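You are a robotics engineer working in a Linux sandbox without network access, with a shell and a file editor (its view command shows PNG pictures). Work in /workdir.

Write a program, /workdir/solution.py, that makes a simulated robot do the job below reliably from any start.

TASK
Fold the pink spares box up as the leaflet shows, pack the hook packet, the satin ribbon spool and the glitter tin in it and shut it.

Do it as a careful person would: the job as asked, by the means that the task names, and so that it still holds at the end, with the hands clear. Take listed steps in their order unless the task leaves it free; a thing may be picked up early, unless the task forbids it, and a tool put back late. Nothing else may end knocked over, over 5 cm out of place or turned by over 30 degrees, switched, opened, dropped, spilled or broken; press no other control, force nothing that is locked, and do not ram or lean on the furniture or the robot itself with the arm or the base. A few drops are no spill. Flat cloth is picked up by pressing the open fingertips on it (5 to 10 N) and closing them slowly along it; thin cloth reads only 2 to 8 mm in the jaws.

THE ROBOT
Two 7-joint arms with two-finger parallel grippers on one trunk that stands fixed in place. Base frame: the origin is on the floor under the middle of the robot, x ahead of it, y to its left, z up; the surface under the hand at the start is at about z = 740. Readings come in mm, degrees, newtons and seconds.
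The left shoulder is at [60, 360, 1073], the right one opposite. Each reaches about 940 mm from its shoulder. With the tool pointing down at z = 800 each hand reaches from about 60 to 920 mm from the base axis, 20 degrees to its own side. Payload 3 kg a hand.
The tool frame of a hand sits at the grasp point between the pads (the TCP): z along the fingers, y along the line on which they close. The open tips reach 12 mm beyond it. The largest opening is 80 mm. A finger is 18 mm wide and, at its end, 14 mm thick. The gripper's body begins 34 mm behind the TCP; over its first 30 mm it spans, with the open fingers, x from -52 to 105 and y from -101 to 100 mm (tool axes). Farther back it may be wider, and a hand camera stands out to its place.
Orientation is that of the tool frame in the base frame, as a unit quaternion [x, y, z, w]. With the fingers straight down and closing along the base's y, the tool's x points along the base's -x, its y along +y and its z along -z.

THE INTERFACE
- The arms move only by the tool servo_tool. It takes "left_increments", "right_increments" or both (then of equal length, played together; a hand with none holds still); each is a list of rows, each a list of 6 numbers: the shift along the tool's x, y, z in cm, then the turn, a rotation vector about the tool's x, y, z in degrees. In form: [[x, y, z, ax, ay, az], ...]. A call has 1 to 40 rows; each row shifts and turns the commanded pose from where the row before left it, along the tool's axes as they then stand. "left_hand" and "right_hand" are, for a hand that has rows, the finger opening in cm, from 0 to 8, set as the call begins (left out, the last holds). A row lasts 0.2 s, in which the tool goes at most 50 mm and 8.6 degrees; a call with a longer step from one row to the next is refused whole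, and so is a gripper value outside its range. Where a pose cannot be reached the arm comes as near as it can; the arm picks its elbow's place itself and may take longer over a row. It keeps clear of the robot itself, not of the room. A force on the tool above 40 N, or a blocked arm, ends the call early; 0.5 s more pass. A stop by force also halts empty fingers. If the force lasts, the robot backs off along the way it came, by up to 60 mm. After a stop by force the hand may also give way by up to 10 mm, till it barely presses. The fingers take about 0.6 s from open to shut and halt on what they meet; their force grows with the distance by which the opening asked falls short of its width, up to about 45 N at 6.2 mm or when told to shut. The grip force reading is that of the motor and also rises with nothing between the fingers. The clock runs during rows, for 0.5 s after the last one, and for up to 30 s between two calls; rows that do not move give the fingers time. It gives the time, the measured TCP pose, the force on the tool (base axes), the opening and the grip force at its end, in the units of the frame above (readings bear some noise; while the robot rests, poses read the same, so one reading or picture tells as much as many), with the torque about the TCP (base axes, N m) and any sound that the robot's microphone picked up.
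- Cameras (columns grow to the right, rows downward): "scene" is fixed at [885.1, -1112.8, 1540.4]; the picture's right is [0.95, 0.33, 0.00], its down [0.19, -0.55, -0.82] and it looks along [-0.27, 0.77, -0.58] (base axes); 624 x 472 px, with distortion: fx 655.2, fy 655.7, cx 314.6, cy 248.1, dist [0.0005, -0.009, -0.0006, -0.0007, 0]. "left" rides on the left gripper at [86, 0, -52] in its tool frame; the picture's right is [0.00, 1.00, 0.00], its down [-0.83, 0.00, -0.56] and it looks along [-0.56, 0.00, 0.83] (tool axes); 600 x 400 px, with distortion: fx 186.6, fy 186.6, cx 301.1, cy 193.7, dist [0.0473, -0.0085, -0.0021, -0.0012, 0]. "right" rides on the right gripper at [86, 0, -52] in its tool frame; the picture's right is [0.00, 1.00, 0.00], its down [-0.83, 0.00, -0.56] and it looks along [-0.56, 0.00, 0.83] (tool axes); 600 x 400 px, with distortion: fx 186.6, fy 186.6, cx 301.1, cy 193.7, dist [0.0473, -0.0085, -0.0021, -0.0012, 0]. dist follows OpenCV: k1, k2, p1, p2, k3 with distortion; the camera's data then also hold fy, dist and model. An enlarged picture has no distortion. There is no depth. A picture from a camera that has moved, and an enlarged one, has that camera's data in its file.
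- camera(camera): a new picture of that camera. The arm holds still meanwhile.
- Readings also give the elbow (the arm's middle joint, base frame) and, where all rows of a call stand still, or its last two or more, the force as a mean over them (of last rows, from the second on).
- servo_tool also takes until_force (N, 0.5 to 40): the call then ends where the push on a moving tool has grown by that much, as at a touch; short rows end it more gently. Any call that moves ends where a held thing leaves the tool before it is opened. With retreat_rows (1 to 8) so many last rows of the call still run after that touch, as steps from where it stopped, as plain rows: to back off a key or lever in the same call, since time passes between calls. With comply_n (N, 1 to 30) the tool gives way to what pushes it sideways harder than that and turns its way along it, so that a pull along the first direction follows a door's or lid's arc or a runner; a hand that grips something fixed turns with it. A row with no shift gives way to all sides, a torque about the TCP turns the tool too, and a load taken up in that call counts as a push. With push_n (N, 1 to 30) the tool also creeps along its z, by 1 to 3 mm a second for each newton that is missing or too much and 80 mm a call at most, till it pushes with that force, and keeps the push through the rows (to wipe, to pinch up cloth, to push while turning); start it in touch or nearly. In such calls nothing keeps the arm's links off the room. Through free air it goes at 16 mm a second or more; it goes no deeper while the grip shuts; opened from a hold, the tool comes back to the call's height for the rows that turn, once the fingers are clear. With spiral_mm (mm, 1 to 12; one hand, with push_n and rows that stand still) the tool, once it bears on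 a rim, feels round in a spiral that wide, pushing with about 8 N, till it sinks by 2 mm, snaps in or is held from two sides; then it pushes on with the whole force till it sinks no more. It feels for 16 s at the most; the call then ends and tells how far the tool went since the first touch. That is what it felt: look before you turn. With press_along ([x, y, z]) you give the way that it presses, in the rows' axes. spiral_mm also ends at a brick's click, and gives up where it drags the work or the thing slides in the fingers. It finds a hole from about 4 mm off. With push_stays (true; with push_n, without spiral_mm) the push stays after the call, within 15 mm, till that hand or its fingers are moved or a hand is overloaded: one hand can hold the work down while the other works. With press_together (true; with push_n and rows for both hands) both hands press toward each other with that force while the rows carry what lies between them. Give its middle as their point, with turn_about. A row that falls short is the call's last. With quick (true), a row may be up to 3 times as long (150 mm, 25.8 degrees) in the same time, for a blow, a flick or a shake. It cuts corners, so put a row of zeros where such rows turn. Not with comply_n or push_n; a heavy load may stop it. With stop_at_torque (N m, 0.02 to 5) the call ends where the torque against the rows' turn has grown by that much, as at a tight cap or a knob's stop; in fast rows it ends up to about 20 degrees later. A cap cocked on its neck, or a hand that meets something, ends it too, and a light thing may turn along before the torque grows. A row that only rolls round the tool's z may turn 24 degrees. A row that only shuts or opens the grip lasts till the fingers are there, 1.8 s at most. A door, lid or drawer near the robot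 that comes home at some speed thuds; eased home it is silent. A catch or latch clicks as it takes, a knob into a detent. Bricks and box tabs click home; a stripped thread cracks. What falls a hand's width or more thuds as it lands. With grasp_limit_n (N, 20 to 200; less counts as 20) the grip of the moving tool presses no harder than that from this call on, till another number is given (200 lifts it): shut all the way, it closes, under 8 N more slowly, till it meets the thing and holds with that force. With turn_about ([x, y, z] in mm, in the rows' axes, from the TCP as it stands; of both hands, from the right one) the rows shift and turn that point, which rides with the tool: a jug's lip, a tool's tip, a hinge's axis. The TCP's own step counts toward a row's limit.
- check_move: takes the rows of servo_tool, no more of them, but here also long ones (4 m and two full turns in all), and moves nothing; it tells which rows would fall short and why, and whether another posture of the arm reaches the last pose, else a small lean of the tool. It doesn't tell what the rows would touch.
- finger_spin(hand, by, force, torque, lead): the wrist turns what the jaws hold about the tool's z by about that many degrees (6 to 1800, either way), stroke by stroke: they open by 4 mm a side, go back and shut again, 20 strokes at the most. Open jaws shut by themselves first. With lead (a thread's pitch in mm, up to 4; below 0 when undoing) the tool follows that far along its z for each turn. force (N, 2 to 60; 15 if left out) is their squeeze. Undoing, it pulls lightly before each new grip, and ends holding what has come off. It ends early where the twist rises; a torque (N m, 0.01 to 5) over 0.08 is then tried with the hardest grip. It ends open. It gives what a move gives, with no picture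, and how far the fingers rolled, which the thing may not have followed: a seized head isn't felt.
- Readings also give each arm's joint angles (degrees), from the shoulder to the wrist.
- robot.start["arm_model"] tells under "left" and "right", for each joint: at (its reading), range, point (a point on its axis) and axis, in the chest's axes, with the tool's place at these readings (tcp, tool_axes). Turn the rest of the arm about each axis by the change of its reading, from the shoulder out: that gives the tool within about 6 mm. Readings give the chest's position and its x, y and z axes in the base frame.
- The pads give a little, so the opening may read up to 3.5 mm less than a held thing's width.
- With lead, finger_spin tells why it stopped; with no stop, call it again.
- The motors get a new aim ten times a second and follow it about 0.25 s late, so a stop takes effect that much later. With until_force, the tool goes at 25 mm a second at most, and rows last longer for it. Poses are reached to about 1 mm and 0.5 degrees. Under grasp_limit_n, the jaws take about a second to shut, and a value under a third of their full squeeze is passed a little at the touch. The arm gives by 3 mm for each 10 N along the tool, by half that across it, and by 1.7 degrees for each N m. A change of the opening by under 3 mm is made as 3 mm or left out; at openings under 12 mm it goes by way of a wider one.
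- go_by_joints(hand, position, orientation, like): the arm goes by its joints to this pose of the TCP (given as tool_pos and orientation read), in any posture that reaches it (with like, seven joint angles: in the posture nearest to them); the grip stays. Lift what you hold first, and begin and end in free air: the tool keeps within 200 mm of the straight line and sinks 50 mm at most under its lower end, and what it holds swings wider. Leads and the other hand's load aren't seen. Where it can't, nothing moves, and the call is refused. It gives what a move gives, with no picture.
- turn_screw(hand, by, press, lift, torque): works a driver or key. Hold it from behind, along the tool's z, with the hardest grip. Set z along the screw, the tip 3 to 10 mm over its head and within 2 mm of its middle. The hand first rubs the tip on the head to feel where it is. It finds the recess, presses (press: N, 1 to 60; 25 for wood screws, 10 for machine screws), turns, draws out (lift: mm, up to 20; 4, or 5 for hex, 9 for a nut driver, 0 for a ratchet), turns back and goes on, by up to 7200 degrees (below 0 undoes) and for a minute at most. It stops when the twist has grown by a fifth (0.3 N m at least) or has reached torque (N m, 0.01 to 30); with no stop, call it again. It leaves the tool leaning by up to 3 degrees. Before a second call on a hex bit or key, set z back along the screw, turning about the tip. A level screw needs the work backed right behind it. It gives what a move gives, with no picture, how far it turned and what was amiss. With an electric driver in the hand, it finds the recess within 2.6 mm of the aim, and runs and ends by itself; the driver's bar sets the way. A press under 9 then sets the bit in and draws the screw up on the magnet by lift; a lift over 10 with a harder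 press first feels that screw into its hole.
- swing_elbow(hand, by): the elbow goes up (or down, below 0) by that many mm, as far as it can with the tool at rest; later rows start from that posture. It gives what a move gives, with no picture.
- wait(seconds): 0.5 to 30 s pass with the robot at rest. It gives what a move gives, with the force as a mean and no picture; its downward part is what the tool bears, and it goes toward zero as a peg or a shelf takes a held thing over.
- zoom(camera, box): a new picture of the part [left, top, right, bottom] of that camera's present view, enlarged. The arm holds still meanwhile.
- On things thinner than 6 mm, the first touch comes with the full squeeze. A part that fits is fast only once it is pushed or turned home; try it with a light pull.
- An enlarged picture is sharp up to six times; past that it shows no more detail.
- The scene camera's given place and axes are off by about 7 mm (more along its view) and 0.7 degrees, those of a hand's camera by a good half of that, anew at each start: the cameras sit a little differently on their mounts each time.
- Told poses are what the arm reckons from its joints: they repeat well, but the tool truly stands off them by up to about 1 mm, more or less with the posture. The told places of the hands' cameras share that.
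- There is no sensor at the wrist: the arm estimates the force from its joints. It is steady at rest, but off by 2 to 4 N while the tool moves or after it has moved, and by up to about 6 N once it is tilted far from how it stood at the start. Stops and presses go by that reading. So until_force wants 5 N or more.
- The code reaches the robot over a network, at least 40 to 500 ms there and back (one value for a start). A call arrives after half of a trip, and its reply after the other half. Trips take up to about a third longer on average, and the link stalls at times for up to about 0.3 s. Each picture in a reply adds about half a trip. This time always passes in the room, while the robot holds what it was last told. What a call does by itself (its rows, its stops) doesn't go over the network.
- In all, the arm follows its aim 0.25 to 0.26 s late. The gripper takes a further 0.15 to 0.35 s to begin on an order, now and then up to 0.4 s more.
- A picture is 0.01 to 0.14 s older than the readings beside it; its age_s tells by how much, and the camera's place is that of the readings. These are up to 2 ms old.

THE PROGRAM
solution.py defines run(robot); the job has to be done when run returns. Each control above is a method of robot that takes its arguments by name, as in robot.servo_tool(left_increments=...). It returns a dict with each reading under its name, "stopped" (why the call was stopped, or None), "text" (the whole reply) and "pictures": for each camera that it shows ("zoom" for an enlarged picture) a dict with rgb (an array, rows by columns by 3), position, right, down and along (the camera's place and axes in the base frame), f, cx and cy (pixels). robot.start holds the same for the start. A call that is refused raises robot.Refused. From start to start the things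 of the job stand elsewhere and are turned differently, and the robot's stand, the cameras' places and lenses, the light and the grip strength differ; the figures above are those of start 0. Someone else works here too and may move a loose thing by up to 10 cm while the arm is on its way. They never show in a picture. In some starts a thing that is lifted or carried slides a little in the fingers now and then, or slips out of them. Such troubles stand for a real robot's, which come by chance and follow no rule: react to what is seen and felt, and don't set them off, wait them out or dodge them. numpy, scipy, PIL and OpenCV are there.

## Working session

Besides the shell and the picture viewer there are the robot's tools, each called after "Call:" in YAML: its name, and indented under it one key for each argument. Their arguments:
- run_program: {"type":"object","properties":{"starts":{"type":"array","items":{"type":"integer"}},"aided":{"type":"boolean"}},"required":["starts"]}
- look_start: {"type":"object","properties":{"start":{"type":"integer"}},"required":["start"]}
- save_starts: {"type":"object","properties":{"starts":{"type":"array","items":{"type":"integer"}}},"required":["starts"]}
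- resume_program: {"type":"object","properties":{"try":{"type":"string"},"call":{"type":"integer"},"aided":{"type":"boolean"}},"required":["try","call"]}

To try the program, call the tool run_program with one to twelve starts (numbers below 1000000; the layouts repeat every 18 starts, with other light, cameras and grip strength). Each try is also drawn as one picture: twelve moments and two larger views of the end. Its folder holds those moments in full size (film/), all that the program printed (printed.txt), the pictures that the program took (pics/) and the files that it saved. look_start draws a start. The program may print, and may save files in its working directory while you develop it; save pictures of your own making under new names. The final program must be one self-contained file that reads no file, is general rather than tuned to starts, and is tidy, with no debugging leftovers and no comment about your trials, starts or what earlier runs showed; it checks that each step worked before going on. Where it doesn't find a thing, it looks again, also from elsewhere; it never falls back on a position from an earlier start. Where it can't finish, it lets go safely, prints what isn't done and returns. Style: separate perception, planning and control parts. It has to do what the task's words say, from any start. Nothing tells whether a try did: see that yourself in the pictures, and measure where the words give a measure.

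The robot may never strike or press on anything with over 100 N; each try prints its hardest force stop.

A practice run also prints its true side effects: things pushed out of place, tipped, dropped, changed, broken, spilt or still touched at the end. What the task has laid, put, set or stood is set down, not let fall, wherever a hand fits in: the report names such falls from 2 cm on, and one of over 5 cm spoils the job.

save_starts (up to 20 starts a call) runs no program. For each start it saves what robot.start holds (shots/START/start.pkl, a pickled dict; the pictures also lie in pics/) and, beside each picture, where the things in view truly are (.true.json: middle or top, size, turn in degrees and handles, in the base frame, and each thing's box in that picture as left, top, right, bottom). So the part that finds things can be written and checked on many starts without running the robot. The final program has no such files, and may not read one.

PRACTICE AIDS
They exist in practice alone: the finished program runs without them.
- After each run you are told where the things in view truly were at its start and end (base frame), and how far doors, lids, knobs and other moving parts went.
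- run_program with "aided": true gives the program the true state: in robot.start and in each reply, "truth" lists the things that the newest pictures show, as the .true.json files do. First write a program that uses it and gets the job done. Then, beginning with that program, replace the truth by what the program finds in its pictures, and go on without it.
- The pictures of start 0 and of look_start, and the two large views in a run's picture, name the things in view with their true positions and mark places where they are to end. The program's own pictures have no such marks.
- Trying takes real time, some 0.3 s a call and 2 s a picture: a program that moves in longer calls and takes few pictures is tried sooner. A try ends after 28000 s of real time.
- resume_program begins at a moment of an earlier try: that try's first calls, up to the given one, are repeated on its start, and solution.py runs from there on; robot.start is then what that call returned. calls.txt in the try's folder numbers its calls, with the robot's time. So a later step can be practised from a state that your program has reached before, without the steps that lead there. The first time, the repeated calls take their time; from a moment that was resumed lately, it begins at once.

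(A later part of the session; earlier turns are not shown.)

```bash
cd /workdir; cat src/a_geom.py; cat src/d_ctrl.py
```

```text
"""Folds the pink mailer box, packs three things in it and shuts it (units: mm, degrees, N)."""
import itertools
from collections import namedtuple

import cv2
import numpy as np
from scipy.spatial.transform import Rotation

# ======================================================================== geometry

X, Y, Z = np.eye(3)
HANDS = ('left', 'right')
TABLE_Z = 740.0
TIP = 12.2        # fingertips beyond the TCP
FINGER = 14.0     # thickness of a fingertip
HALF_PAD = 9.0    # half the width of a fingertip


def vec(*v):
    return np.array(v, float)


def unit(v):
    return np.asarray(v, float) / np.linalg.norm(v)


def rot(axis, degrees):
    return Rotation.from_rotvec(unit(axis) * np.radians(degrees)).as_matrix()


def heading(degrees):
    return rot(Z, degrees) @ X


def pointing_down(closing):
    """Tool orientation with the fingers straight down and closing along a level direction."""
    return np.column_stack([np.cross(closing, -Z), closing, -Z])


def leaned(R, toward, degrees):
    """The orientation R with the wrist tipped toward a level direction."""
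    return rot(np.cross(Z, toward), degrees) @ R


def other(hand):
    return 'right' if hand == 'left' else 'left'


def between(a, b, step, turn):
    """Poses from a (left out) to b, no more than step and turn apart."""
    rv = Rotation.from_matrix(a[1].T @ b[1]).as_rotvec()
    n = max(1, int(np.ceil(max(np.linalg.norm(b[0] - a[0]) / step, np.degrees(np.linalg.norm(rv)) / turn) - 1e-6)))
    return [(a[0] + (b[0] - a[0]) * k / n, a[1] @ Rotation.from_rotvec(rv * k / n).as_matrix())
            for k in range(1, n + 1)]


class Unfinished(Exception):
    """The job cannot go on."""


# ======================================================================== the box
# Box frame: origin on the table under the middle of the base, y toward the lid.

CARD = 3.0
Panel = namedtuple('Panel', 'parent hinge out outline')


def _panels():
    def both(half):
        return half + [(-x, y) for x, y in reversed(half)]

    ear = [(88.5, 63.2), (135, 63.2), (135, 103), (125, 122), (88.5, 122)]
    wing = [(82, 123), (98, 129), (110, 140), (119, 155), (124.5, 172), (124.5, 217), (82, 233)]
    table = [('base', None, (0, 0), (0, 1), both([(86.5, -66.5), (86.5, 66.5)])),
             ('front', 'base', (0, -66.5), (0, -1), both([(86, -66.5), (86, -118)])),
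             ('top', 'front', (0, -118), (0, -1), both([(82, -118), (82, -125)])),
             ('inner', 'top', (0, -125), (0, -1), both([(82, -125), (81, -172)])),
             ('back', 'base', (0, 66.5), (0, 1), both([(86, 66.5), (86, 118)])),
             ('lid', 'back', (0, 118), (0, 1), both([(82, 118), (82, 241)])),
             ('flap', 'lid', (0, 241), (0, 1), both([(77, 241), (65.5, 283)]))]
    for s, tag in ((1, '+'), (-1, '-')):
        table += [('side' + tag, 'base', (s * 86.5, 0), (s, 0),
                   [(s * 86.5, -63.2), (s * 137, -63.2), (s * 137, 63.2), (s * 86.5, 63.2)]),
                  ('front ear' + tag, 'side' + tag, (s * 112, -63.2), (0, -1), [(s * x, -y) for x, y in ear]),
                  ('back ear' + tag, 'side' + tag, (s * 112, 63.2), (0, 1), [(s * x, y) for x, y in ear]),
                  ('wing' + tag, 'lid', (s * 82, 195), (s, 0), [(s * x, y) for x, y in wing])]
    return {name: Panel(parent, vec(*hinge, CARD / 2), vec(*out, 0), np.array([(x, y, CARD / 2) for x, y in outline]))
            for name, parent, hinge, out, outline in table}


PANELS = _panels()


def panel_frames(angles):
    """For each panel the motion (R, t) that takes it from the flat blank to where these crease angles put it."""
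    frames = {'base': (np.eye(3), np.zeros(3))}
    for name, panel in PANELS.items():
        if panel.parent:
            R, t = frames[panel.parent]
            axis = np.cross(panel.out, Z)
            fold = cv2.Rodrigues(axis * np.radians(angles.get(name, 0.0)))[0]
            frames[name] = (R @ fold, t + R @ (panel.hinge - fold @ panel.hinge))
    return frames


def distance_to_card(points, angles):
    """Distance from points in the box frame to the nearest panel."""
    nearest = np.full(points.shape[:-1], np.inf)
    for name, (R, t) in panel_frames(angles).items():
        outline = PANELS[name].outline
        flat = (points - t) @ R
        gap = np.maximum(np.maximum(outline.min(0) - flat, flat - outline.max(0)), 0)
        nearest = np.minimum(nearest, np.linalg.norm(gap, axis=-1) - CARD / 2)
    return nearest


class Box:
    """Where the box stands and how far its creases are folded."""

    def __init__(self, x, y, yaw, angles=None, z=TABLE_Z):
        self.origin, self.yaw, self.angles = vec(x, y, z), yaw, dict(angles or {})
        self.R = rot(Z, yaw)

    def to_world(self, points):
        return points @ self.R.T + self.origin

    def from_world(self, points):
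        return (points - self.origin) @ self.R

    def place(self, pose):
        return self.to_world(pose[0]), self.R @ pose[1]


class Block:
    """A cuboid in the room that the arms have to keep off."""

    def __init__(self, centre, axes, size):
        self.centre, self.axes, self.half = centre, axes, vec(*size) / 2

    def distance(self, points):
        excess = np.abs((points - self.centre) @ self.axes) - self.half
        return np.linalg.norm(np.maximum(excess, 0), axis=-1) + np.minimum(excess.max(-1), 0)


def leaflet_blocks(foot, yaw):
    """The leaflet on its stand, from the middle of its foot and the way along it, and the wall at its back."""
    level = rot(Z, yaw)
    board = level @ rot(X, 63)
    return [Block(foot + 148 * board[:, 1], board, (420, 297, 6)), Block(foot + level @ vec(0, 400, 500), level, (3000, 400, 2000))]


# ======================================================================== the arms

def _hand_balls():
    """Balls (x, y, z, radius in the tool frame) that fill the hand and the link that carries it."""
    balls = [(0, y, 66, 20) for y in range(-81, 82, 18)] + [(0, y, 100, 27) for y in range(-75, 76, 25)]
    balls += [(-39, y, h, 14) for y in (-22, 0, 22) for h in (70, 86)]
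    balls += [(96, 0, 77, 19), (70, 0, 90, 8), (48, 0, 100, 8), (0, -62, 163, 28), (0, 80, 140, 20)]
    balls += [(0, 0, h, 46) for h in (160, 195, 230, 265)]
    return np.array([(x, y, TIP - h, r) for x, y, h, r in balls], float)


HAND_BALLS = _hand_balls()
HAND_RADII = HAND_BALLS[:, 3]
FOREARM_BALLS = np.array([(0, -25, 52), (0, 20, 55), (0, 72, 53), (-55, 62, 52), (-115, 48, 54), (-175, 32, 58),
                          (-60, 0, 50), (-240, 5, 60), (-300, 0, 58)], float)     # along it, inward, radius
ARM_RADII = np.concatenate([HAND_RADII, FOREARM_BALLS[:, 2], [72, 68, 68, 68]])


class Arm:
    """Kinematics and bulk of one arm. The methods work on stacks of postures."""

    def __init__(self, start, hand):
        model = start['arm_model'][hand]
        chest, at = np.array(start['chest axes'], float).T, np.array(start['chest position'], float)
        self.zero = np.array(model['at'], float)
        self.low, self.high = np.array(model['range'], float).T
        self.axes = np.array([unit(chest @ a) for a in model['axis']])
        self.points = np.array(model['point'], float) @ chest.T + at
        self.tcp, self.tool = chest @ model['tcp'] + at, chest @ np.array(model['tool_axes'], float).T
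        self.cross = np.array([np.cross(np.eye(3), a) for a in self.axes])
        self.shoulder = self.points[0]
        self.inward = -np.sign(self.shoulder[1])

    def forward(self, q):
        """TCP, tool axes, and a point and the axis of each joint."""
        turn = np.radians(q - self.zero)[:, :, None, None]
        turns = np.eye(3) + np.sin(turn) * self.cross + (1 - np.cos(turn)) * (self.cross @ self.cross)
        R, t = np.tile(np.eye(3), (len(q), 1, 1)), np.zeros((len(q), 3))
        points, axes = [], []
        for i in range(7):
            points.append(R @ self.points[i] + t)
            axes.append(R @ self.axes[i])
            R = R @ turns[:, i]
            t = points[-1] - R @ self.points[i]
        return R @ self.tcp + t, R @ self.tool, np.stack(points, 1), np.stack(axes, 1)

    def inverse(self, p, R, q, steps, swivel=None):
        """Postures near q that reach the poses, and by how much they miss them."""
        for step in range(steps):
            tcp, tool, points, axes = self.forward(q)
            error = np.concatenate([(p - tcp) / 300, Rotation.from_matrix(R @ tool.transpose(0, 2, 1)).as_rotvec()], 1)
            Jt = np.concatenate([np.cross(axes, tcp[:, None] - points) / 300, axes], 2)
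            J = Jt.transpose(0, 2, 1)
            dq = np.zeros(q.shape + (1,))
            if swivel is not None and step < steps - 4:
                dq[:, 2, 0] = 0.6 * np.radians(swivel - q[:, 2])
            dq = (dq + Jt @ np.linalg.solve(J @ Jt + 1e-3 * np.eye(6), error[..., None] - J @ dq))[..., 0]
            dq *= np.minimum(1, 0.5 / (np.abs(dq).max(1, keepdims=True) + 1e-9))
            q = np.clip(q + np.degrees(dq), self.low, self.high)
        return q, 300 * np.linalg.norm(error, axis=1)

    def postures(self, p, R, swivel):
        """Elbow-up postures for the poses, with the last joint as near to the middle of its range as can be."""
        q = np.tile(vec(0, 20, 0, 120, 0, 45, 0), (len(p), 1))
        q[:, 0] = self.axes[0, 2] * np.degrees(np.arctan2(p[:, 1] - self.shoulder[1], p[:, 0] - self.shoulder[0]))
        _, tool, _, axes = self.forward(q)
        roll = np.degrees(np.arctan2((R[:, :, 0] * tool[:, :, 1]).sum(1), (R[:, :, 0] * tool[:, :, 0]).sum(1)))
        roll *= (axes[:, 6] * tool[:, :, 2]).sum(1)
        middle = (self.low[6] + self.high[6]) / 2
        q[:, 6] = np.clip((roll - middle + 180) % 360 - 180 + middle, self.low[6], self.high[6])
        return self.inverse(p, R, q, 22, swivel)

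    def trip(self, start, end):
        """The tool's poses as the joints go evenly between postures, and the posture that the servo would end in."""
        tcp = self.forward(np.array([start, end]))[0]
        count = int(max(np.abs(end - start).max() / 12, np.linalg.norm(tcp[1] - tcp[0]) / 40)) + 2
        share = (1 - np.cos(np.linspace(0, np.pi, count + 1)[1:])) / 4 + np.linspace(0, 0.5, count + 1)[1:]
        p, R, _, _ = self.forward(start + share[:, None] * (end - start))
        q = start[None]
        for i in range(count):
            q = self.inverse(p[i:i + 1], R[i:i + 1], q, 3)[0]
        return list(zip(p, R)), q[0]

    def margin(self, q):
        """Degrees left to the nearest joint limit or to a stretched elbow."""
        return np.minimum(np.minimum(q - self.low, self.high - q).min(-1), q[..., 3] - 32)

    def balls(self, q):
        """Centres of the balls of ARM_RADII."""
        tcp, tool, points, axes = self.forward(q)
        elbow, wrist = points[:, 3], points[:, 4]
        along = axes[:, 4] * np.sign(((wrist - elbow) * axes[:, 4]).sum(1))[:, None]
        links = [wrist + a * along + self.inward * b * axes[:, 5] for a, b, _ in FOREARM_BALLS]
        links += [elbow] + [self.shoulder + k * (points[:, 2] - self.shoulder) for k in (0.2, 0.5, 0.8)]
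        hand = tcp[:, None] + HAND_BALLS[:, :3] @ tool.transpose(0, 2, 1)
        return np.concatenate([hand, np.stack(links, 1)], 1)


def gap_between(a, b):
    """Least gap between each of the arm sweeps a and each of the arm stands b (stacks of ball centres)."""
    radii = (np.tile(ARM_RADII, a.shape[1])[:, None] + ARM_RADII).astype(np.float32)
    b = b.astype(np.float32)
    bb = (b ** 2).sum(-1)[:, None]
    gaps = []
    for sweep in a.reshape(len(a), -1, 3).astype(np.float32):
        square = (sweep ** 2).sum(-1)[:, None] + bb - 2 * sweep @ b.transpose(0, 2, 1)
        gaps.append((np.sqrt(np.maximum(square, 0)) - radii).min((1, 2)))
    return np.array(gaps)


# ======================================================================== control

def row(a, b):
    """The servo row that leads from one pose to another."""
    turn = Rotation.from_matrix(a[1].T @ b[1]).as_rotvec(degrees=True)
    return np.concatenate([a[1].T @ (b[0] - a[0]) / 10, turn]).tolist()


class Hands:
    """Moves the arms and keeps their latest readings."""

    def __init__(self, robot, planner):
        self.robot, self.planner = robot, planner
        self.reading = dict(robot.start)
        self.aim = {hand: self.pose(hand) for hand in HANDS}
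        self.holding = None

    def note(self, reply):
        self.reading.update(reply)
        return reply

    def pose(self, hand):
        return (np.array(self.reading[hand + '_tool_pos'], float),
                Rotation.from_quat(self.reading[hand + '_orientation']).as_matrix())

    def joints(self, hand):
        return np.array(self.reading[hand + '_joint angles'], float)

    def force(self, hand):
        return np.array(self.reading[hand + '_ft_force'], float)

    def wait(self, seconds):
        self.note(self.robot.wait(seconds=seconds))

    def servo(self, hand, poses, opening=None, step=36, turn=8, **options):
        """Takes a hand through poses (base frame). Tells whether it got to the last one."""
        path = [self.aim[hand]]
        for pose in poses:
            path += between(path[-1], pose, step, turn)
        if opening is not None:
            options[hand + '_hand'] = opening / 10
        done, jolts = 0, 0
        while done < len(path) - 1:
            part = [self.aim[hand]] + path[done + 1:done + 41]
            options[hand + '_increments'] = [row(a, b) for a, b in zip(part, part[1:])]
            reply = self.note(self.robot.servo_tool(**options))
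            if reply['stopped'] or any('out of reach' in name for name in reply):
                self.aim[hand] = self.pose(hand)
                jolts += 1
                if 'limit' not in (reply['stopped'] or '') or jolts > 1:
                    return False
                self.press_again(other(hand))
                nearest = np.argmin([np.linalg.norm(p - self.aim[hand][0]) for p, _ in part])
                path = [self.aim[hand]] + between(self.aim[hand], part[nearest], step, turn) + path[done + nearest + 1:]
                done = 0
            else:
                done += len(part) - 1
                self.aim[hand] = part[-1]
        return True

    def go(self, hand, q):
        """Takes an arm to a posture. The servo does not steer the elbow, so that is set on the way if need be."""
        arm = self.planner.arms[hand]
        poses, reached = arm.trip(self.joints(hand), q)
        if np.abs(reached - q).max() > 14:
            for share in (0.6, 0.3, 0.0):
                waypoint = q + (1 - share) * (self.planner.park(hand, q) - q) * vec(1, 1, 0, 1, 0, 1, 0)
                if self.go_by_joints(hand, waypoint):
                    break
            poses, reached = arm.trip(self.joints(hand), q)
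        return self.servo(hand, poses, step=60, turn=16, quick=True)

    def go_by_joints(self, hand, q):
        p, R, _, _ = self.planner.arms[hand].forward(q[None])
        try:
            reply = self.note(self.robot.go_by_joints(hand=hand, position=p[0].tolist(), like=q.tolist(),
                                                      orientation=Rotation.from_matrix(R[0]).as_quat().tolist()))
        except self.robot.Refused:
            return False
        self.aim[hand] = self.pose(hand) if reply['stopped'] else (p[0], R[0])
        return True

    def follow(self, hand, box, legs):
        for leg in legs:
            options = dict(leg.options)
            dwell = options.pop('dwell', 0)
            if not self.servo(hand, [box.place(k) for k in leg.keys], leg.opening, **options):
                return False
            if dwell:
                self.wait(dwell)
        return True

    def hold(self, box, choice):
        """Presses the blank on the table and leaves the push standing."""
        hand = choice.hand
        self.follow(hand, box, choice.legs)
        self.holding = choice
        self.press_again(hand)

    def press_again(self, hand):
        if self.holding is not None and self.holding.hand == hand:
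            down = self.aim[hand][1].T @ -Z
            self.note(self.robot.servo_tool(**{hand + '_increments': [[0] * 6] * 4}, push_n=28, push_stays=True,
                                            press_along=down.tolist()))

    def let_go(self):
        if self.holding is not None:
            hand, self.holding = self.holding.hand, None
            p, R = self.aim[hand]
            self.servo(hand, [(p + height * Z, R) for height in (8, 20, HOVER)])
            self.aim[hand] = self.pose(hand)
```

```bash
cd /workdir; cat src/c_plan.py
```

```text
# ======================================================================== planning: strokes
# A stroke is a list of legs; a leg is one servo call. All poses are in the box frame.

Key = namedtuple('Key', 'p R angles')                       # a pose, and the creases as they stand by then
Leg = namedtuple('Leg', 'keys opening options', defaults=(None, {}))
Way = namedtuple('Way', 'cost legs')                        # one way of making a stroke

HOVER = 125.0
WIDE = 80.0


class Crease:
    """A crease of a panel that lies flat on the table."""

    def __init__(self, name, shift=0.0):
        panel = PANELS[name]
        self.name, self.out, self.along = name, panel.out, np.cross(panel.out, Z)
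        self.hinge = panel.hinge + shift * self.along
        self.length = ((panel.outline - panel.hinge) @ panel.out).max()

    def direction(self, angle):
        return self.out * np.cos(np.radians(angle)) + Z * np.sin(np.radians(angle))

    def face(self, angle, radius):
        """The point of the panel's outer face at this radius."""
        return self.hinge + radius * self.direction(angle) - CARD / 2 * self.direction(angle + 90)


def key(point, R, spot, angles):
    """The pose that brings a spot of the hand (tool frame) to a point."""
    return Key(point - R @ spot, R, angles)


def raised(k, height):
    return Key(k.p + height * Z, k.R, k.angles)


def low_corner(R):
    """Where along the tool's x the fingertips are lowest."""
    return -HALF_PAD * np.sign(R[2, 0]) if abs(R[2, 0]) > 0.02 else 0.0


def hold_ways(places, headings, leans, opening=80.0, height=CARD):
    """Ways to press the blank on the table with both fingertips."""
    ways = []
    for (x, y), angle, lean in itertools.product(places, headings, leans):
        R = pointing_down(heading(angle))
        R = leaned(R, R[:, 0], lean)
        down = key(vec(x, y, height), R, vec(low_corner(R), 0, TIP), None)
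        ways.append(Way(abs(lean) / 20, [Leg([raised(down, HOVER), raised(down, 22), raised(down, 8),
                                              raised(down, 2), down], opening)]))
    return ways


def slide_ways(grip, shift, turn):
    """Ways to slide the blank over the table under two fingertips, by a shift and a turn about the grip."""
    ways = []
    for angle, lean in itertools.product(range(0, 360, 45), (0, 15, -15)):
        R = pointing_down(heading(angle))
        R = leaned(R, R[:, 0], lean)
        spot = vec(low_corner(R), 0, TIP)
        down = key(grip, R, spot, {})
        count = int(max(np.linalg.norm(shift) / 10, abs(turn) / 3)) + 2
        keys = [key(grip + share * shift - 3 * Z, rot(Z, share * turn) @ R, spot, {}) for share in np.linspace(0, 1, count)]
        ways.append(Way(abs(lean) / 15, [Leg([raised(down, h) for h in (HOVER, 22, 8, 2, -1, -3, -3)], 80.0), Leg(keys),
                                         Leg([raised(keys[-1], h) for h in (4, 12, HOVER)])]))
    return ways


class Pad:
    """The rubber pad of the outer finger of open jaws, as it works on the panel beyond a crease."""

    def __init__(self, crease, flip, sway, folded):
        self.crease, self.flip, self.folded = crease, flip, folded
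        self.upright = leaned(pointing_down(flip * crease.out), crease.along, sway)

    def at(self, point, tilt, angle):
        R = leaned(self.upright, self.crease.out, tilt)
        return key(point, R, vec(low_corner(R), self.flip * WIDE / 2, TIP), self.folded(angle))

    def by_edge(self, steps):
        """Keys at (distance out, height) from the foot of the flat panel's edge."""
        edge = self.crease.face(0, self.crease.length)
        return [self.at(edge + out * self.crease.out + height * Z, 3, 0) for out, height in steps]

    def prise(self, squeeze):
        """Takes the flat panel up a little by friction on its edge, which leaves it standing clear of the table."""
        steps = [(8, 8), (8, 2), (8, -1), (7, -1), (3, -1), (0, -1), (-squeeze / 2, -1), (-squeeze, -1), (-squeeze, -1)]
        steps += [(-squeeze - height ** 2 / 70, height) for height in (1, 3, 6, 10, 14, 18)]
        steps += [(0, 14), (6, 8), (6, 2), (5, -0.5), (2, -0.5), (-2, -0.5), (-squeeze - 1.5, -0.5)]
        return [Leg(self.by_edge([(12, HOVER), (8, 22)]), WIDE), Leg(self.by_edge(steps))]

    def push(self, angles, lean, squeeze):
        """Pushes the raised panel over: first by its edge, then with the fingertip on its face."""
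        crease, keys = self.crease, []
        for angle in angles:
            tilt = np.interp(angle, (15, 70, 140, 165), (3, lean, lean, min(lean, 10)))
            depth = np.interp(angle, (7, 35, 70), (6, 7, 13))
            if angle < 90 - tilt:
                point = crease.face(angle, crease.length) - depth * (rot(crease.along, -tilt) @ Z)
            else:
                point = crease.face(angle, crease.length - depth)
                point = point - max(FINGER * np.sin(np.radians(angle + tilt - 180)), 0) * crease.direction(angle + 90)
            keys.append(self.at(point - np.interp(angle, (35, 70), (squeeze + 2, 3)) * crease.out, tilt, angle))
        return keys


def fold_over_ways(name, angles, shifts, sways, leans, peak, dwell, squeeze=4.5):
    """Ways to lift a flat panel and fold it far over, so that it springs back to about upright."""
    ways = []
    for shift, flip, sway, lean in itertools.product(shifts, (1, -1), sways, leans):
        pad = Pad(Crease(name, shift), flip, sway, lambda angle: {**angles, name: angle})
        back = pad.push(np.linspace(peak, 0.54 * peak - 8, 6)[1:], lean, squeeze)
        legs = pad.prise(squeeze) + [Leg(pad.push([7, 10, 14, *np.linspace(19, peak, 20)], lean, squeeze), None, {'dwell': dwell}),
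                                     Leg(back + [raised(back[-1], 45), raised(back[-1], HOVER - 30)])]
        ways.append(Way(abs(sway) / 10 + abs(shift) / 40 + lean / 30, legs))
    return ways


def steer_legs(name, spot, reach, flip, states, back, dwell):
    """Grips a standing panel at a spot, the fingers along reach (both as on the flat blank), and steers it."""
    held = np.column_stack([np.cross(flip * Z, reach), flip * Z, reach])

    def at(state, short=0.0):
        R, t = panel_frames(state)[name]
        return Key(R @ (spot - short * reach) + t, R @ held, state)

    start, end = at(states[0]), at(back[-1])
    return [Leg([raised(at(states[0], 35), 60), at(states[0], 35), start], 34), Leg([start], 0, {'grasp_limit_n': 20}),
            Leg([at(s) for s in states[1:]], None, {'dwell': dwell}), Leg([at(s) for s in back]), Leg([end], 30),
            Leg([at(back[-1], 35), raised(at(back[-1], 35), 60)])]


def ear_ways(name, angles, peak=147):
    """Ways to turn an ear inward round its upright crease."""
    panel = PANELS[name]
    sign = np.sign(panel.hinge[0])
    spot = vec(sign * 127, panel.hinge[1] + 42 * panel.out[1], CARD / 2)
    angles = {**angles, panel.parent: min(angles[panel.parent], 85)}
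    states = [{**angles, name: a} for a in np.linspace(angles.get(name, 0), peak, 19)]
    back = [{**angles, name: a} for a in np.linspace(peak, 0.6 * peak, 8)[1:]]
    return [Way(abs(sway) / 10, steer_legs(name, spot, rot(Z, sway) @ (-sign * X), flip, states, back, 4))
            for flip in (1, -1) for sway in (0, 12, -12)]


def rolled(angles, front, top, inner):
    return {**angles, 'front': front, 'top': top, 'inner': inner}


def lift_front_ways(angles):
    """Ways to raise the front wall some way by the upright inner wall."""
    top, inner = angles.get('top', 0), angles['inner']
    states = [rolled(angles, front, top, min(inner, 112 - front - top)) for front in np.linspace(angles.get('front', 0), 48, 13)]
    return [Way(abs(sway) / 10 + abs(x) / 60, steer_legs('inner', vec(x, -163, CARD / 2), rot(Z, sway) @ Y, flip, states, states[-2:6:-2], 3))
            for flip in (1, -1) for x in (0, 25, -25, 50, -50) for sway in (0, 12, -12)]


def roll_front_ways(angles):
    """Ways to stand the front wall up with one pad, roll the inner wall over the ears with the other and press it home."""
    # The tip of the outer pad (y, z), the tilt of the hand, its opening, and the inner crease by then.
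    closing = [(-71, 50, 38, 66, 95), (-71, 50, 38, 56, 95), (-71, 50, 38, 46, 95), (-71, 50, 38, 36, 95)]
    sinking = [(-70.5, 48, 34, 36, 95), (-70, 46, 30, 36, 95), (-70, 44, 27, 36, 95), (-70, 42, 24, 36, 100), (-70, 40, 22, 36, 105)]
    pinching = [(-70, 35, 17, 30, 120), (-70, 30, 12, 24, 135), (-69.5, 24, 6, 18, 150), (-69, 18, 0, 14, 170)]
    ways = []
    for flip, x, sway in itertools.product((1, -1), (0, 25, -25, 48, -48), (0, 12, -12)):
        def at(y, z, tilt, opening, roll, front=88):
            R = leaned(leaned(pointing_down(-flip * Y), X, sway * min(tilt / 20, 1)), -Y, tilt)
            return key(vec(x, y, z), R, vec(0, flip * opening / 2, TIP), rolled(angles, front, 0, roll))

        def behind(front, gap=0.0):
            slope, steep = np.radians(front), np.radians(max(front, 62))
            y, z = vec(-68, 1.5) + 58 * vec(-np.cos(slope), np.sin(slope)) + 9.5 * vec(np.cos(steep), -np.sin(steep))
            return at(y - gap, z, np.interp(front, (20, 60), (28, 38)), WIDE, 100, front)

        start = behind(angles['front'], 14)
        legs = [Leg([raised(start, 90), raised(start, 20), start], WIDE), Leg([behind(a) for a in np.linspace(angles['front'], 87, 14)])]
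        legs += [Leg([at(*step)], step[3], {'grasp_limit_n': 200}) for step in closing]
        legs += [Leg([at(*step) for step in sinking], None, {'dwell': 1})]
        legs += [Leg([at(*step)] * 2, step[3]) for step in pinching]
        press = [at(-70, z, 0, 14, 0, 0)._replace(angles={}) for z in (15, 12, 9, 7, 5, 4, 3, 3)]
        legs += [Leg(press), Leg(press[-1:], 0), Leg(press[-1:], 34), Leg([raised(press[-1], h) for h in (16, 60, HOVER)])]
        ways.append(Way(abs(sway) / 10 + abs(x) / 60, legs))
    return ways


# ======================================================================== planning: arms

Choice = namedtuple('Choice', 'cost hand legs postures')
SWIVELS = (0, 35)


def shortfall(gap, least, wanted):
    """A cost that grows as a gap falls below the wanted one, and forbids it under the least."""
    return np.where(gap < least, 100 + least - gap, 4 * (np.maximum(wanted - gap, 0) / (wanted - least)) ** 2)


class Planner:
    """Chooses among ways, hands and postures those that keep clear of limits, card, room and the other arm."""

    def __init__(self, start):
        self.arms = {hand: Arm(start, hand) for hand in HANDS}
        self.obstacles = []

    def rate(self, hand, box, ways, states=None):
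        """All ways in all elbow swivels: their choices, and the balls that the arm sweeps."""
        arm = self.arms[hand]
        keys = [[k for leg in way.legs for k in leg.keys] for way in ways] * len(SWIVELS)
        p = box.to_world(np.array([[k.p for k in row] for row in keys]))
        R = box.R @ np.array([[k.R for k in row] for row in keys])
        swivel = np.repeat(SWIVELS, len(ways))
        q, miss = arm.postures(p[:, 0], R[:, 0], swivel)
        path, balls, card, last = [q], [], np.inf, None
        for i in range(p.shape[1]):
            if i:
                big = np.einsum('nij,nij->n', R[:, i], R[:, i - 1]).min() < 2.5
                q, error = arm.inverse(p[:, i], R[:, i], q, 9 if big else 3)
                miss = np.maximum(miss, error)
                path.append(q)
            if last is None or i == p.shape[1] - 1 or np.abs(p[:, i] - last).max() > 12:
                last = p[:, i]
                balls.append(arm.balls(q))
                local = box.from_world(balls[-1][:, :len(HAND_RADII)])
                for angles in states or [keys[0][i].angles]:
                    card = np.minimum(card, (distance_to_card(local, angles) - HAND_RADII).min(1))
        path, balls = np.stack(path, 1), np.stack(balls, 1)
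        cost = np.array([way.cost for way in ways] * len(SWIVELS)) + swivel / 50 + 100 * (miss > 1.5)
        cost += shortfall(arm.margin(path).min(1), 3, 18) + shortfall(card, -1, 7)
        cost += shortfall((balls[..., 2] - ARM_RADII).min((1, 2)) - box.origin[2], 21, 30)
        cost += shortfall(self.room_gap(balls), 5, 35)
        return [Choice(c, hand, ways[i % len(ways)].legs, path[i]) for i, c in enumerate(cost)], balls

    def room_gap(self, balls):
        gap = np.full(len(balls), np.inf)
        for block in self.obstacles:
            gap = np.minimum(gap, (block.distance(balls) - ARM_RADII).min((1, 2)))
        return gap

    def best(self, hand, box, ways, count, states=None):
        choices, balls = self.rate(hand, box, ways, states)
        order = np.argsort([c.cost for c in choices])[:count]
        return [choices[i] for i in order], balls[order]

    def alone(self, box, ways, hands=HANDS):
        return min((self.best(hand, box, ways, 1)[0][0] for hand in hands), key=lambda c: c.cost)

    def pair(self, box, works, holds, present=None):
        """The best stroke together with the best hold for the other hand. A present hold is kept if it serves."""
        keys = [k for leg in works[0].legs for k in leg.keys]
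        states = list({tuple(round(a / 12) for a in k.angles.values()): k.angles for k in keys}.values())
        found = []
        for hand in HANDS:
            strokes, sweeps = self.best(hand, box, works, 24)
            grips, stands = self.best(other(hand), box, holds, 40, states)
            stands = stands[:, -1]
            if present is not None and present.hand != hand:
                grips = [c._replace(cost=c.cost - 3) if c.legs is present.legs else c for c in grips]
            gaps = gap_between(sweeps, stands)
            cost = np.add.outer([c.cost for c in strokes], [c.cost for c in grips]) + 2 * shortfall(gaps, 11, 30)
            i, j = np.unravel_index(cost.argmin(), cost.shape)
            found.append((cost[i, j], strokes[i], grips[j], gaps[i, j]))
        return min(found, key=lambda f: f[0])

    def park(self, hand, q):
        """A posture high up on the arm's own side, with the hand turned as it is in q."""
        return vec(8, -20, 0, 137, 0, 63, np.clip(q[6], -180, 90))

    def trip_gap(self, hand, start, end, others, box):
        """How near the arm comes to anything as its joints go from one posture to another."""
        q = start + np.linspace(0, 1, 14)[1:, None] * (end - start)
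        balls = self.arms[hand].balls(q)
        stand = self.arms[other(hand)].balls(others[None])
        card = distance_to_card(box.from_world(balls[:, :len(HAND_RADII)]), box.angles) - HAND_RADII
        return min(gap_between(balls[None], stand)[0, 0], self.room_gap(balls[None])[0], card.min() + 10)

    def route(self, box, now, goals):
        """Trips (hand, posture) that bring each hand in turn to the start of its choice."""
        first = goals[0].hand
        best = None
        for parked in ((), (other(first),), (first,), (other(first), first), (first, other(first))):
            if any(now[hand] is None for hand in parked):
                continue
            at = {hand: q if q is not None else goals[0].postures[-1] for hand, q in now.items()}
            trips = [(hand, self.park(hand, at[hand]), None) for hand in parked]
            trips += [(goal.hand, goal.postures[0], goal) for goal in goals]
            gap = np.inf
            for hand, q, goal in trips:
                gap = min(gap, self.trip_gap(hand, at[hand], q, at[other(hand)], box))
                at[hand] = q
                if goal is not None:
                    sweep = self.arms[hand].balls(goal.postures[::3])
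                    gap = min(gap, 15 + gap_between(sweep[None], self.arms[other(hand)].balls(at[other(hand)][None]))[0, 0])
                    at[hand] = goal.postures[-1]
            score = min(gap, 25) - 2 * len(parked)
            if best is None or score > best[0]:
                best = score, trips
        return best[1]
```

```bash
cd /workdir; cat dev/dbg.py; cat dev/x5.py; cat dev/x8.py; cat mk.sh; cat dev/lg.sh; cat dev/fake.py
```

```text
# ---- development helpers
np.set_printoptions(precision=1,suppress=True,linewidth=220)
NAMES={'left side':'side-','right side':'side+','left front ear':'front ear-','right front ear':'front ear+','left back ear':'back ear-','right back ear':'back ear+','front wall':'front','wall top':'top','inner wall':'inner','back wall':'back','lid':'lid','lid flap':'flap','left lid wing':'wing-','right lid wing':'wing+'}
class Spy:
    """wraps robot: logs calls, keeps the truth"""
    def __init__(s,robot): s.last={}; s.fresh={}; s.r=robot; s.start=robot.start; s.Refused=robot.Refused; s.T={}; s.n=0; s.take(robot.start); s.scene=robot.start.get('pictures',{}).get('scene')
    def take(s,r):
        s.last={**s.last,**r}; tr=r.get('truth')
        if tr:
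            things=tr['things'] if isinstance(tr,dict) and 'things' in tr else tr
            if isinstance(things,dict): things=[t for v in things.values() for t in (v['things'] if isinstance(v,dict) else v)]
            s.fresh={}
            for t in things:
                n=t['name'].replace('pink spares box ',''); s.T[NAMES.get(n,n)]=t; s.fresh[NAMES.get(n,n)]=t
    def angles(s,fresh=True): return {k:t['now'] for k,t in (s.fresh if fresh else s.T).items() if 'now' in t}
    def ang(s): return ' '.join(f'{k.replace("front ear","fe").replace("back ear","be")}={v:.0f}' for k,v in sorted(s.angles().items()) if abs(v)>1) if hasattr(s,'fresh') else ''
    def box(s):
        t=s.T['pink spares box']; b=Box(*t['centre'][:2],t['yaw'],s.angles(False))
        A=[];B=[]
        for n,(R,tt) in panel_frames(b.angles).items():
            if n in s.fresh and n in('side+','side-','front','back','lid','flap','top','inner') and 'pink spares box' in s.fresh and (PANELS[n].parent=='base' or PANELS[n].parent in s.fresh): A.append((R@PANELS[n].hinge+tt)[:2]); B.append(s.fresh[n]['pivot'][:2])
        if len(A)>=2:
            A=np.array(A+[[0,0]]);B=np.array(B+[t['centre'][:2]]); a=A-A.mean(0); c=B-B.mean(0)
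            yaw=np.degrees(np.arctan2((a[:,0]*c[:,1]-a[:,1]*c[:,0]).sum(),(a*c).sum())); o=B.mean(0)-rot(Z,yaw)[:2,:2]@A.mean(0)
            b=Box(*o,yaw,b.angles)
        return b
    def __getattr__(s,name):
        f=getattr(s.r,name)
        def call(**k):
            s.n+=1
            try: r=f(**k)
            except s.Refused as e:
                print(s.n,name,'REFUSED',e,file=open('log.txt','a')); raise
            s.take(r)
            if name=='camera' and k['camera']=='scene': s.scene=r['pictures']['scene']
            if name not in('camera','zoom','check_move'):
                h=k.get('hand') or ('left' if 'left_increments' in k else 'right')
                extra=[e for e in r['text'].split('chest axes')[-1].split('\n')[1:] if e and not e.startswith(('stops so far','truth'))]
                bx=s.T.get('pink spares box',{})
                print(s.n,f"{r['time']:.0f}s",name[:5],h[0],len(k.get(h+'_increments',[])),np.array(r[h+'_tool_pos']),'F',np.array(r[h+'_ft_force']).round(),'w',r[h+'_grip_width'],(r['stopped'] or '')[:170],*([r['left_joint angles'],r['right_joint angles']] if r['stopped'] else []),*[e[:150] for e in extra if e[:20]!=(r['stopped'] or '')[:20]],*[kk[:8]+':'+str(v)[:120] for kk,v in r.items() if 'out of reach' in kk or 'sound' in kk or 'hear' in kk],'|',bx.get('centre'),bx.get('yaw'),bx.get('tilt') or '',s.ang(),file=open('log.txt','a'))
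            return r
        return call
    def say(s,*a): print('#',*a,file=open('log.txt','a'))
    def shot(s,P,half=150):
        if s.scene is None: s.camera(camera='scene')
        p=s.scene; d=np.asarray(P)-p['position']; z=d@p['along']; u=p['f']*(d@p['right'])/z+p['cx']; v=p['f']*(d@p['down'])/z+p['cy']; k=half*p['f']/z
        H,W=p['rgb'].shape[:2]; u=np.clip(u,k*1.3,W-k*1.3); v=np.clip(v,k,H-k)
        return s.zoom(camera='scene',box=[int(u-k*1.3),int(v-k),int(u+k*1.3),int(v+k)])
def why(P,box,ch):
    arm=P.arms[ch.hand]; keys=[(i,k) for i,l in enumerate(ch.legs) for k in l.keys]; B=arm.balls(ch.postures)
    out=[]
    for (i,k),b,q in zip(keys,B,ch.postures):
        loc=box.from_world(b[:len(HAND_RADII)]); d=distance_to_card(loc,k.angles or box.angles)-HAND_RADII
        out.append((d.min(),i,d.argmin(),loc[d.argmin()].round(),{n:round(v) for n,v in (k.angles or {}).items() if n in('front','top','back','lid')}))
    m=min(out,key=lambda o:o[0]); miss=np.linalg.norm(arm.forward(ch.postures)[0]-box.to_world(np.array([k.p for _,k in keys])),axis=1).max()
    return f'card {m[0]:.0f} leg {m[1]} ball {m[2]} at {m[3]} {m[4]} table {(B[...,2]-ARM_RADII).min()-740:.0f} margin {arm.margin(ch.postures).min():.0f} room {P.room_gap(B[None])[0]:.0f} miss {miss:.0f}'
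class Lab:
    def __init__(s,robot,n=1):
        import pickle
        s.spy=Spy(robot); st=dict(robot.start)
        if 'arm_model' not in st: st={**st,**MODEL}
        s.P=Planner(st); s.H=Hands(s.spy,s.P); s.angles={}
        t=s.spy.T.get('box leaflet') or {'centre':[590,434,873],'yaw':0}
        s.P.obstacles=leaflet_blocks(vec(*t['centre'][:2],TABLE_Z)-96*heading(t['yaw']+90),t['yaw'])
    def box(s):
        b=s.spy.box(); b.angles={**s.angles,**({} if 'FAKE' in globals() else s.spy.angles())}; s.angles=b.angles; return b
    def bring(s,box,goals):
        H=s.H; now={h:(None if H.holding is not None and H.holding.hand==h else H.joints(h)) for h in HANDS}
        if H.holding is not None:
            trips=[(goals[0].hand,goals[0].postures[0],goals[0])]
            if s.P.trip_gap(goals[0].hand,H.joints(goals[0].hand),goals[0].postures[0],H.joints(H.holding.hand),box)<12: trips=[(goals[0].hand,s.P.park(goals[0].hand,goals[0].postures[0]),None)]+trips
        else: trips=s.P.route(box,now,goals)
        for h,q,g in trips:
            H.go(h,q)
            if g is not None and g is not goals[-1]: H.hold(box,g)
    def setup(s,name,works,holds):
        box=s.box(); H=s.H; c,w,h,gap=s.P.pair(box,works,holds,H.holding)
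        s.spy.say(name,f'cost {c:.1f} gap {gap:.0f}',w.hand,f'{w.cost:.1f} {h.cost:.1f}','hold',h.legs[0].keys[-1].p,h.legs[0].keys[-1].R[:,0],why(s.P,box,w) if w.cost>5 else '')
        if H.holding is not None and h.legs is H.holding.legs and h.hand==H.holding.hand: s.bring(box,[w])
        else: H.let_go(); s.bring(box,[h,w])
        return w
    def do(s,name,works,holds,shots=(),at=(0,0,30),half=130):
        w=s.setup(name,works,holds); s.run(w,shots,at,half); return w
    def run(s,w,shots=(),at=(0,0,30),half=130):
        box=s.box()
        for i,leg in enumerate(w.legs):
            if not s.H.follow(w.hand,box,[leg]): s.spy.say('LEG FAILED',i); s.spy.shot(box.to_world(np.array(at,float)),half); raise SystemExit
            if 'FAKE' in globals(): s.angles={**s.angles,**(leg.keys[-1].angles or {})}
            if i in shots or i-len(w.legs) in shots: s.spy.shot(box.to_world(np.array(at,float)),half)
MODEL={'arm_model': {'left': {'at': [17.82, 6.24, 4.09, 116.64, -0.53, 57.13, 22.16], 'range': [[-164.0, 164.0], [-99.0, 99.0], [-164.0, 164.0], [6.0, 174.0], [-164.0, 164.0], [-33.0, 179.0], [-209.0, 119.0]], 'point': [[60.0, 360.0, 0.0], [60.0, 360.0, 0.0], [92.7, 349.5, 314.1], [168.8, 318.9, 305.2], [509.2, 181.0, 166.1], [509.2, 181.0, 166.1], [590.7, 147.8, 59.2]], 'axis': [[0.0, 0.0, -1.0], [0.306, 0.952, 0.0], [-0.1034, 0.0332, -0.9941], [0.3727, 0.9279, -0.0077], [-0.7779, 0.3169, 0.5426], [0.3773, 0.9261, 0.0], [-0.0002, 0.0001, 1.0]], 'slides': [False, False, False, False, False, False, False], 'tcp': [590.8, 147.8, -40.8], 'tool_axes': [[-1.0, 0.0002, -0.0002], [0.0002, 1.0, -0.0001], [0.0002, -0.0001, -1.0]]}, 'right': {'at': [1.05, -21.38, 4.82, 140.98, 2.03, 60.38, 4.56], 'range': [[-164.0, 164.0], [-99.0, 99.0], [-164.0, 164.0], [6.0, 174.0], [-164.0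, 164.0], [-33.0, 179.0], [-209.0, 119.0]], 'point': [[60.0, -360.0, 0.0], [60.0, -360.0, 0.0], [-55.2, -362.1, 294.2], [21.2, -353.8, 324.2], [394.3, -321.2, 205.9], [394.3, -321.2, 205.9], [482.0, -314.3, 98.9]], 'axis': [[0.0, 0.0, 1.0], [-0.0183, 0.9998, 0.0], [-0.3645, -0.0067, 0.9312], [-0.0965, 0.9949, -0.0306], [0.8664, 0.0688, -0.4946], [-0.0791, 0.9969, 0.0001], [-0.0005, 0.0001, -1.0]], 'slides': [False, False, False, False, False, False, False], 'tcp': [481.9, -314.3, -1.1], 'tool_axes': [[-1.0, 0.0004, 0.0005], [0.0004, 1.0, 0.0001], [-0.0005, 0.0001, -1.0]]}}, 'chest axes': [[1.0, -0.0002, 0.0], [0.0002, 1.0, 0.0], [0.0, 0.0, 1.0]], 'chest position': [0.1, -0.0, 1072.8]}
def run(robot):
  try:
    L=Lab(robot); A=lambda: dict(L.box().angles)
    lid=hold_ways([(x,y) for x in(-25,0,25) for y in(160,)],(0,180),(0,15,-15))
    base=hold_ways([(x,104) for x in(-52,0,52)],(90,270),(0,10,-10))
    for s,t in((1,'+'),(-1,'-')):
        L.do('side'+t,fold_over_ways('side'+t,A(),(s*-30,0),(0,12,-12),(15,),162,6),lid,shots=(2,),at=(0,0,30))
    for t in '-+':
        L.do('front ear'+t,ear_ways('front ear'+t,A()),lid)
    L.spy.shot(L.box().to_world(vec(0,-50,30)),130)
    L.do('inner',fold_over_ways('inner',A(),(0,),(0,10,-10),(12,),150,5),base,at=(0,-60,30))
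    L.do('lift',lift_front_ways(A()),base,at=(0,-60,30))
    L.do('roll',roll_front_ways(A()),base,shots=(11,14),at=(0,-60,30))
  except SystemExit: pass
def run(robot):
    L=Lab(robot); H=L.H; S=L.spy; A=lambda: dict(L.box().angles)
    lid=hold_ways([(x,y) for x in(-25,0,25) for y in(160,)],(0,180),(0,))
    name='side-'
    w=L.setup(name,fold_over_ways(name,A(),(0,),(0,),(15,),162,6),lid)
    flip=int(np.sign(w.legs[0].keys[0].R[:,1]@PANELS[name].out))
    H.follow(w.hand,L.box(),w.legs[:1]); S.camera(camera=w.hand)
    out=open('res.txt','w')
    T=[(3,0,-1,4.5,2),(3,0,-1,3,2),(3,0,-1,6,2),(3,0,-3,4.5,2),(3,0,0.5,4.5,2),(6,0,-1,4.5,2),(10,0,-1,4.5,2),(15,0,-1,4.5,2),(15,0,-3,4.5,2),(1.5,0,-1,4.5,2),(3,6,-1,4.5,2),(3,12,-1,4.5,2),(3,12,-3,4.5,2),(3,-12,-1,4.5,2),(3,-12,-3,4.5,2),(3,0,-1,4.5,1),(3,0,-1,4.5,4),(10,0,-3,6,2),(22,0,-2,4.5,2),(3,0,-1,4.5,2)]
    for tilt,sway,z,sq,step in T:
        box=L.box(); pad=Pad(Crease(name),flip,sway,lambda a:{}); c=pad.crease; e=c.face(0,c.length)
        K=lambda steps:[box.place(pad.at(e+o*c.out+h*Z,tilt,0)) for o,h in steps]
        H.servo(w.hand,K([(8,8),(8,2),(8,z),(7,z),(3,z),(0,z),(-sq/2,z),(-sq,z),(-sq,z)]))
        f=box.R.T@H.force(w.hand); p=box.from_world(H.pose(w.hand)[0]+H.pose(w.hand)[1]@vec(0,flip*40,TIP))
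        H.servo(w.hand,K([(-sq-max(h,0)**2/70,h) for h in np.linspace(z,9,int(round((9-z)/step))+1)[1:]]))
        f2=box.R.T@H.force(w.hand); a=S.angles().get(name); b2=L.box()
        print(f'tilt {tilt} sway {sway} z {z} sq {sq} step {step} -> {a}  F',f.round(),f2.round(),'tip',p[[0,2]],'moved',box.from_world(b2.origin)[:2],f'{b2.yaw-box.yaw:.1f}',file=out,flush=True)
        H.servo(w.hand,K([(0,8),(8,8)]))
#!/bin/bash
cd /workdir; cat src/[a-d]_*.py dev/dbg.py "$@" > solution.py; python3 -m py_compile solution.py
#!/bin/bash
# compact log: dev/lg.sh run [from] [to]
sed -e 's/\.0,/,/g; s/\.0\]/]/g; s/  */ /g; s/servo //; s/\. / /g; s/\.\]/]/g; s/-0 /0 /g' /workdir/runs/$1*/log.txt | sed -e 's/be-=-1//; s/be+=-1//; s/(the readings.*measured one//; s/the force on the tool passed its limit/F/' | sed -n "${2:-1},${3:-999}p" | cut -c1-${W:-200}
"""kinematic stand-in for smoke tests: python3 dev/fake.py N"""
import sys,pickle,json,os,numpy as np
os.chdir('/tmp'); open('log.txt','w')
G={}; exec(compile(open('/workdir/solution.py').read(),'solution.py','exec'),G)
Rot=G['Rotation']
class Fake:
    class Refused(Exception): pass
    def __init__(s,n):
        s.start=pickle.load(open(f'/workdir/shots/{n}/start.pkl','rb')); s.start['truth']=json.load(open(f'/workdir/shots/{n}/pics/000_scene.true.json'))['things']
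        s.A={h:G['Arm'](s.start,h) for h in('left','right')}; s.q={h:s.A[h].zero.copy() for h in s.A}; s.t=0; s.cmd={h:s.fk(h) for h in s.A}; s.w={h:80. for h in s.A}
    def fk(s,h): p,R,_,_=s.A[h].forward(s.q[h][None]); return p[0],R[0]
    def rep(s,**k):
        r={k:v for k,v in s.start.items() if k not in('pictures','arm_model')}; r.update(time=s.t,text='chest axes',**k)
        for h in s.A: p,R=s.fk(h); r.update({h+'_tool_pos':p.tolist(),h+'_orientation':Rot.from_matrix(R).as_quat().tolist(),h+'_joint angles':s.q[h].tolist(),h+'_grip_width':s.w[h]})
        return r
    def servo_tool(s,**k):
        for h in s.A:
            rows=k.get(h+'_increments')
            if not rows: continue
            assert len(rows)<=40
            if h+'_hand' in k: s.w[h]=k[h+'_hand']*10
            for r in np.array(rows):
                assert np.linalg.norm(r[:3])<=5*(3 if k.get('quick') else 1) and np.linalg.norm(r[3:])<=8.6*(3 if k.get('quick') else 1),r
                p,R=s.cmd[h]; s.cmd[h]=(p+R@r[:3]*10,R@Rot.from_rotvec(r[3:],degrees=True).as_matrix())
                q,e=s.A[h].inverse(s.cmd[h][0][None],s.cmd[h][1][None],s.q[h][None],5); s.q[h]=q[0]; s.t+=.2
                if e[0]>2: print('out of reach',h,e,q); return s.rep(**{h+' hand out of reach':1})
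        s.t+=.7; return s.rep()
    def go_by_joints(s,hand,position,orientation,like):
        s.t+=2+np.abs(np.array(like)-s.q[hand]).max()/50; s.q[hand]=np.array(like); s.cmd[hand]=s.fk(hand); return s.rep()
    def wait(s,seconds): s.t+=seconds; return s.rep()
    def camera(s,camera): return s.rep(pictures=s.start['pictures'])
    def zoom(s,camera,box): return s.rep(pictures={'zoom':s.start['pictures'][camera]})
G["FAKE"]=1; f=Fake(int(sys.argv[1])); G['run'](f); print('ok',round(f.t),'s'); print(''.join(l for l in open('log.txt') if l[0]=='#'))
```

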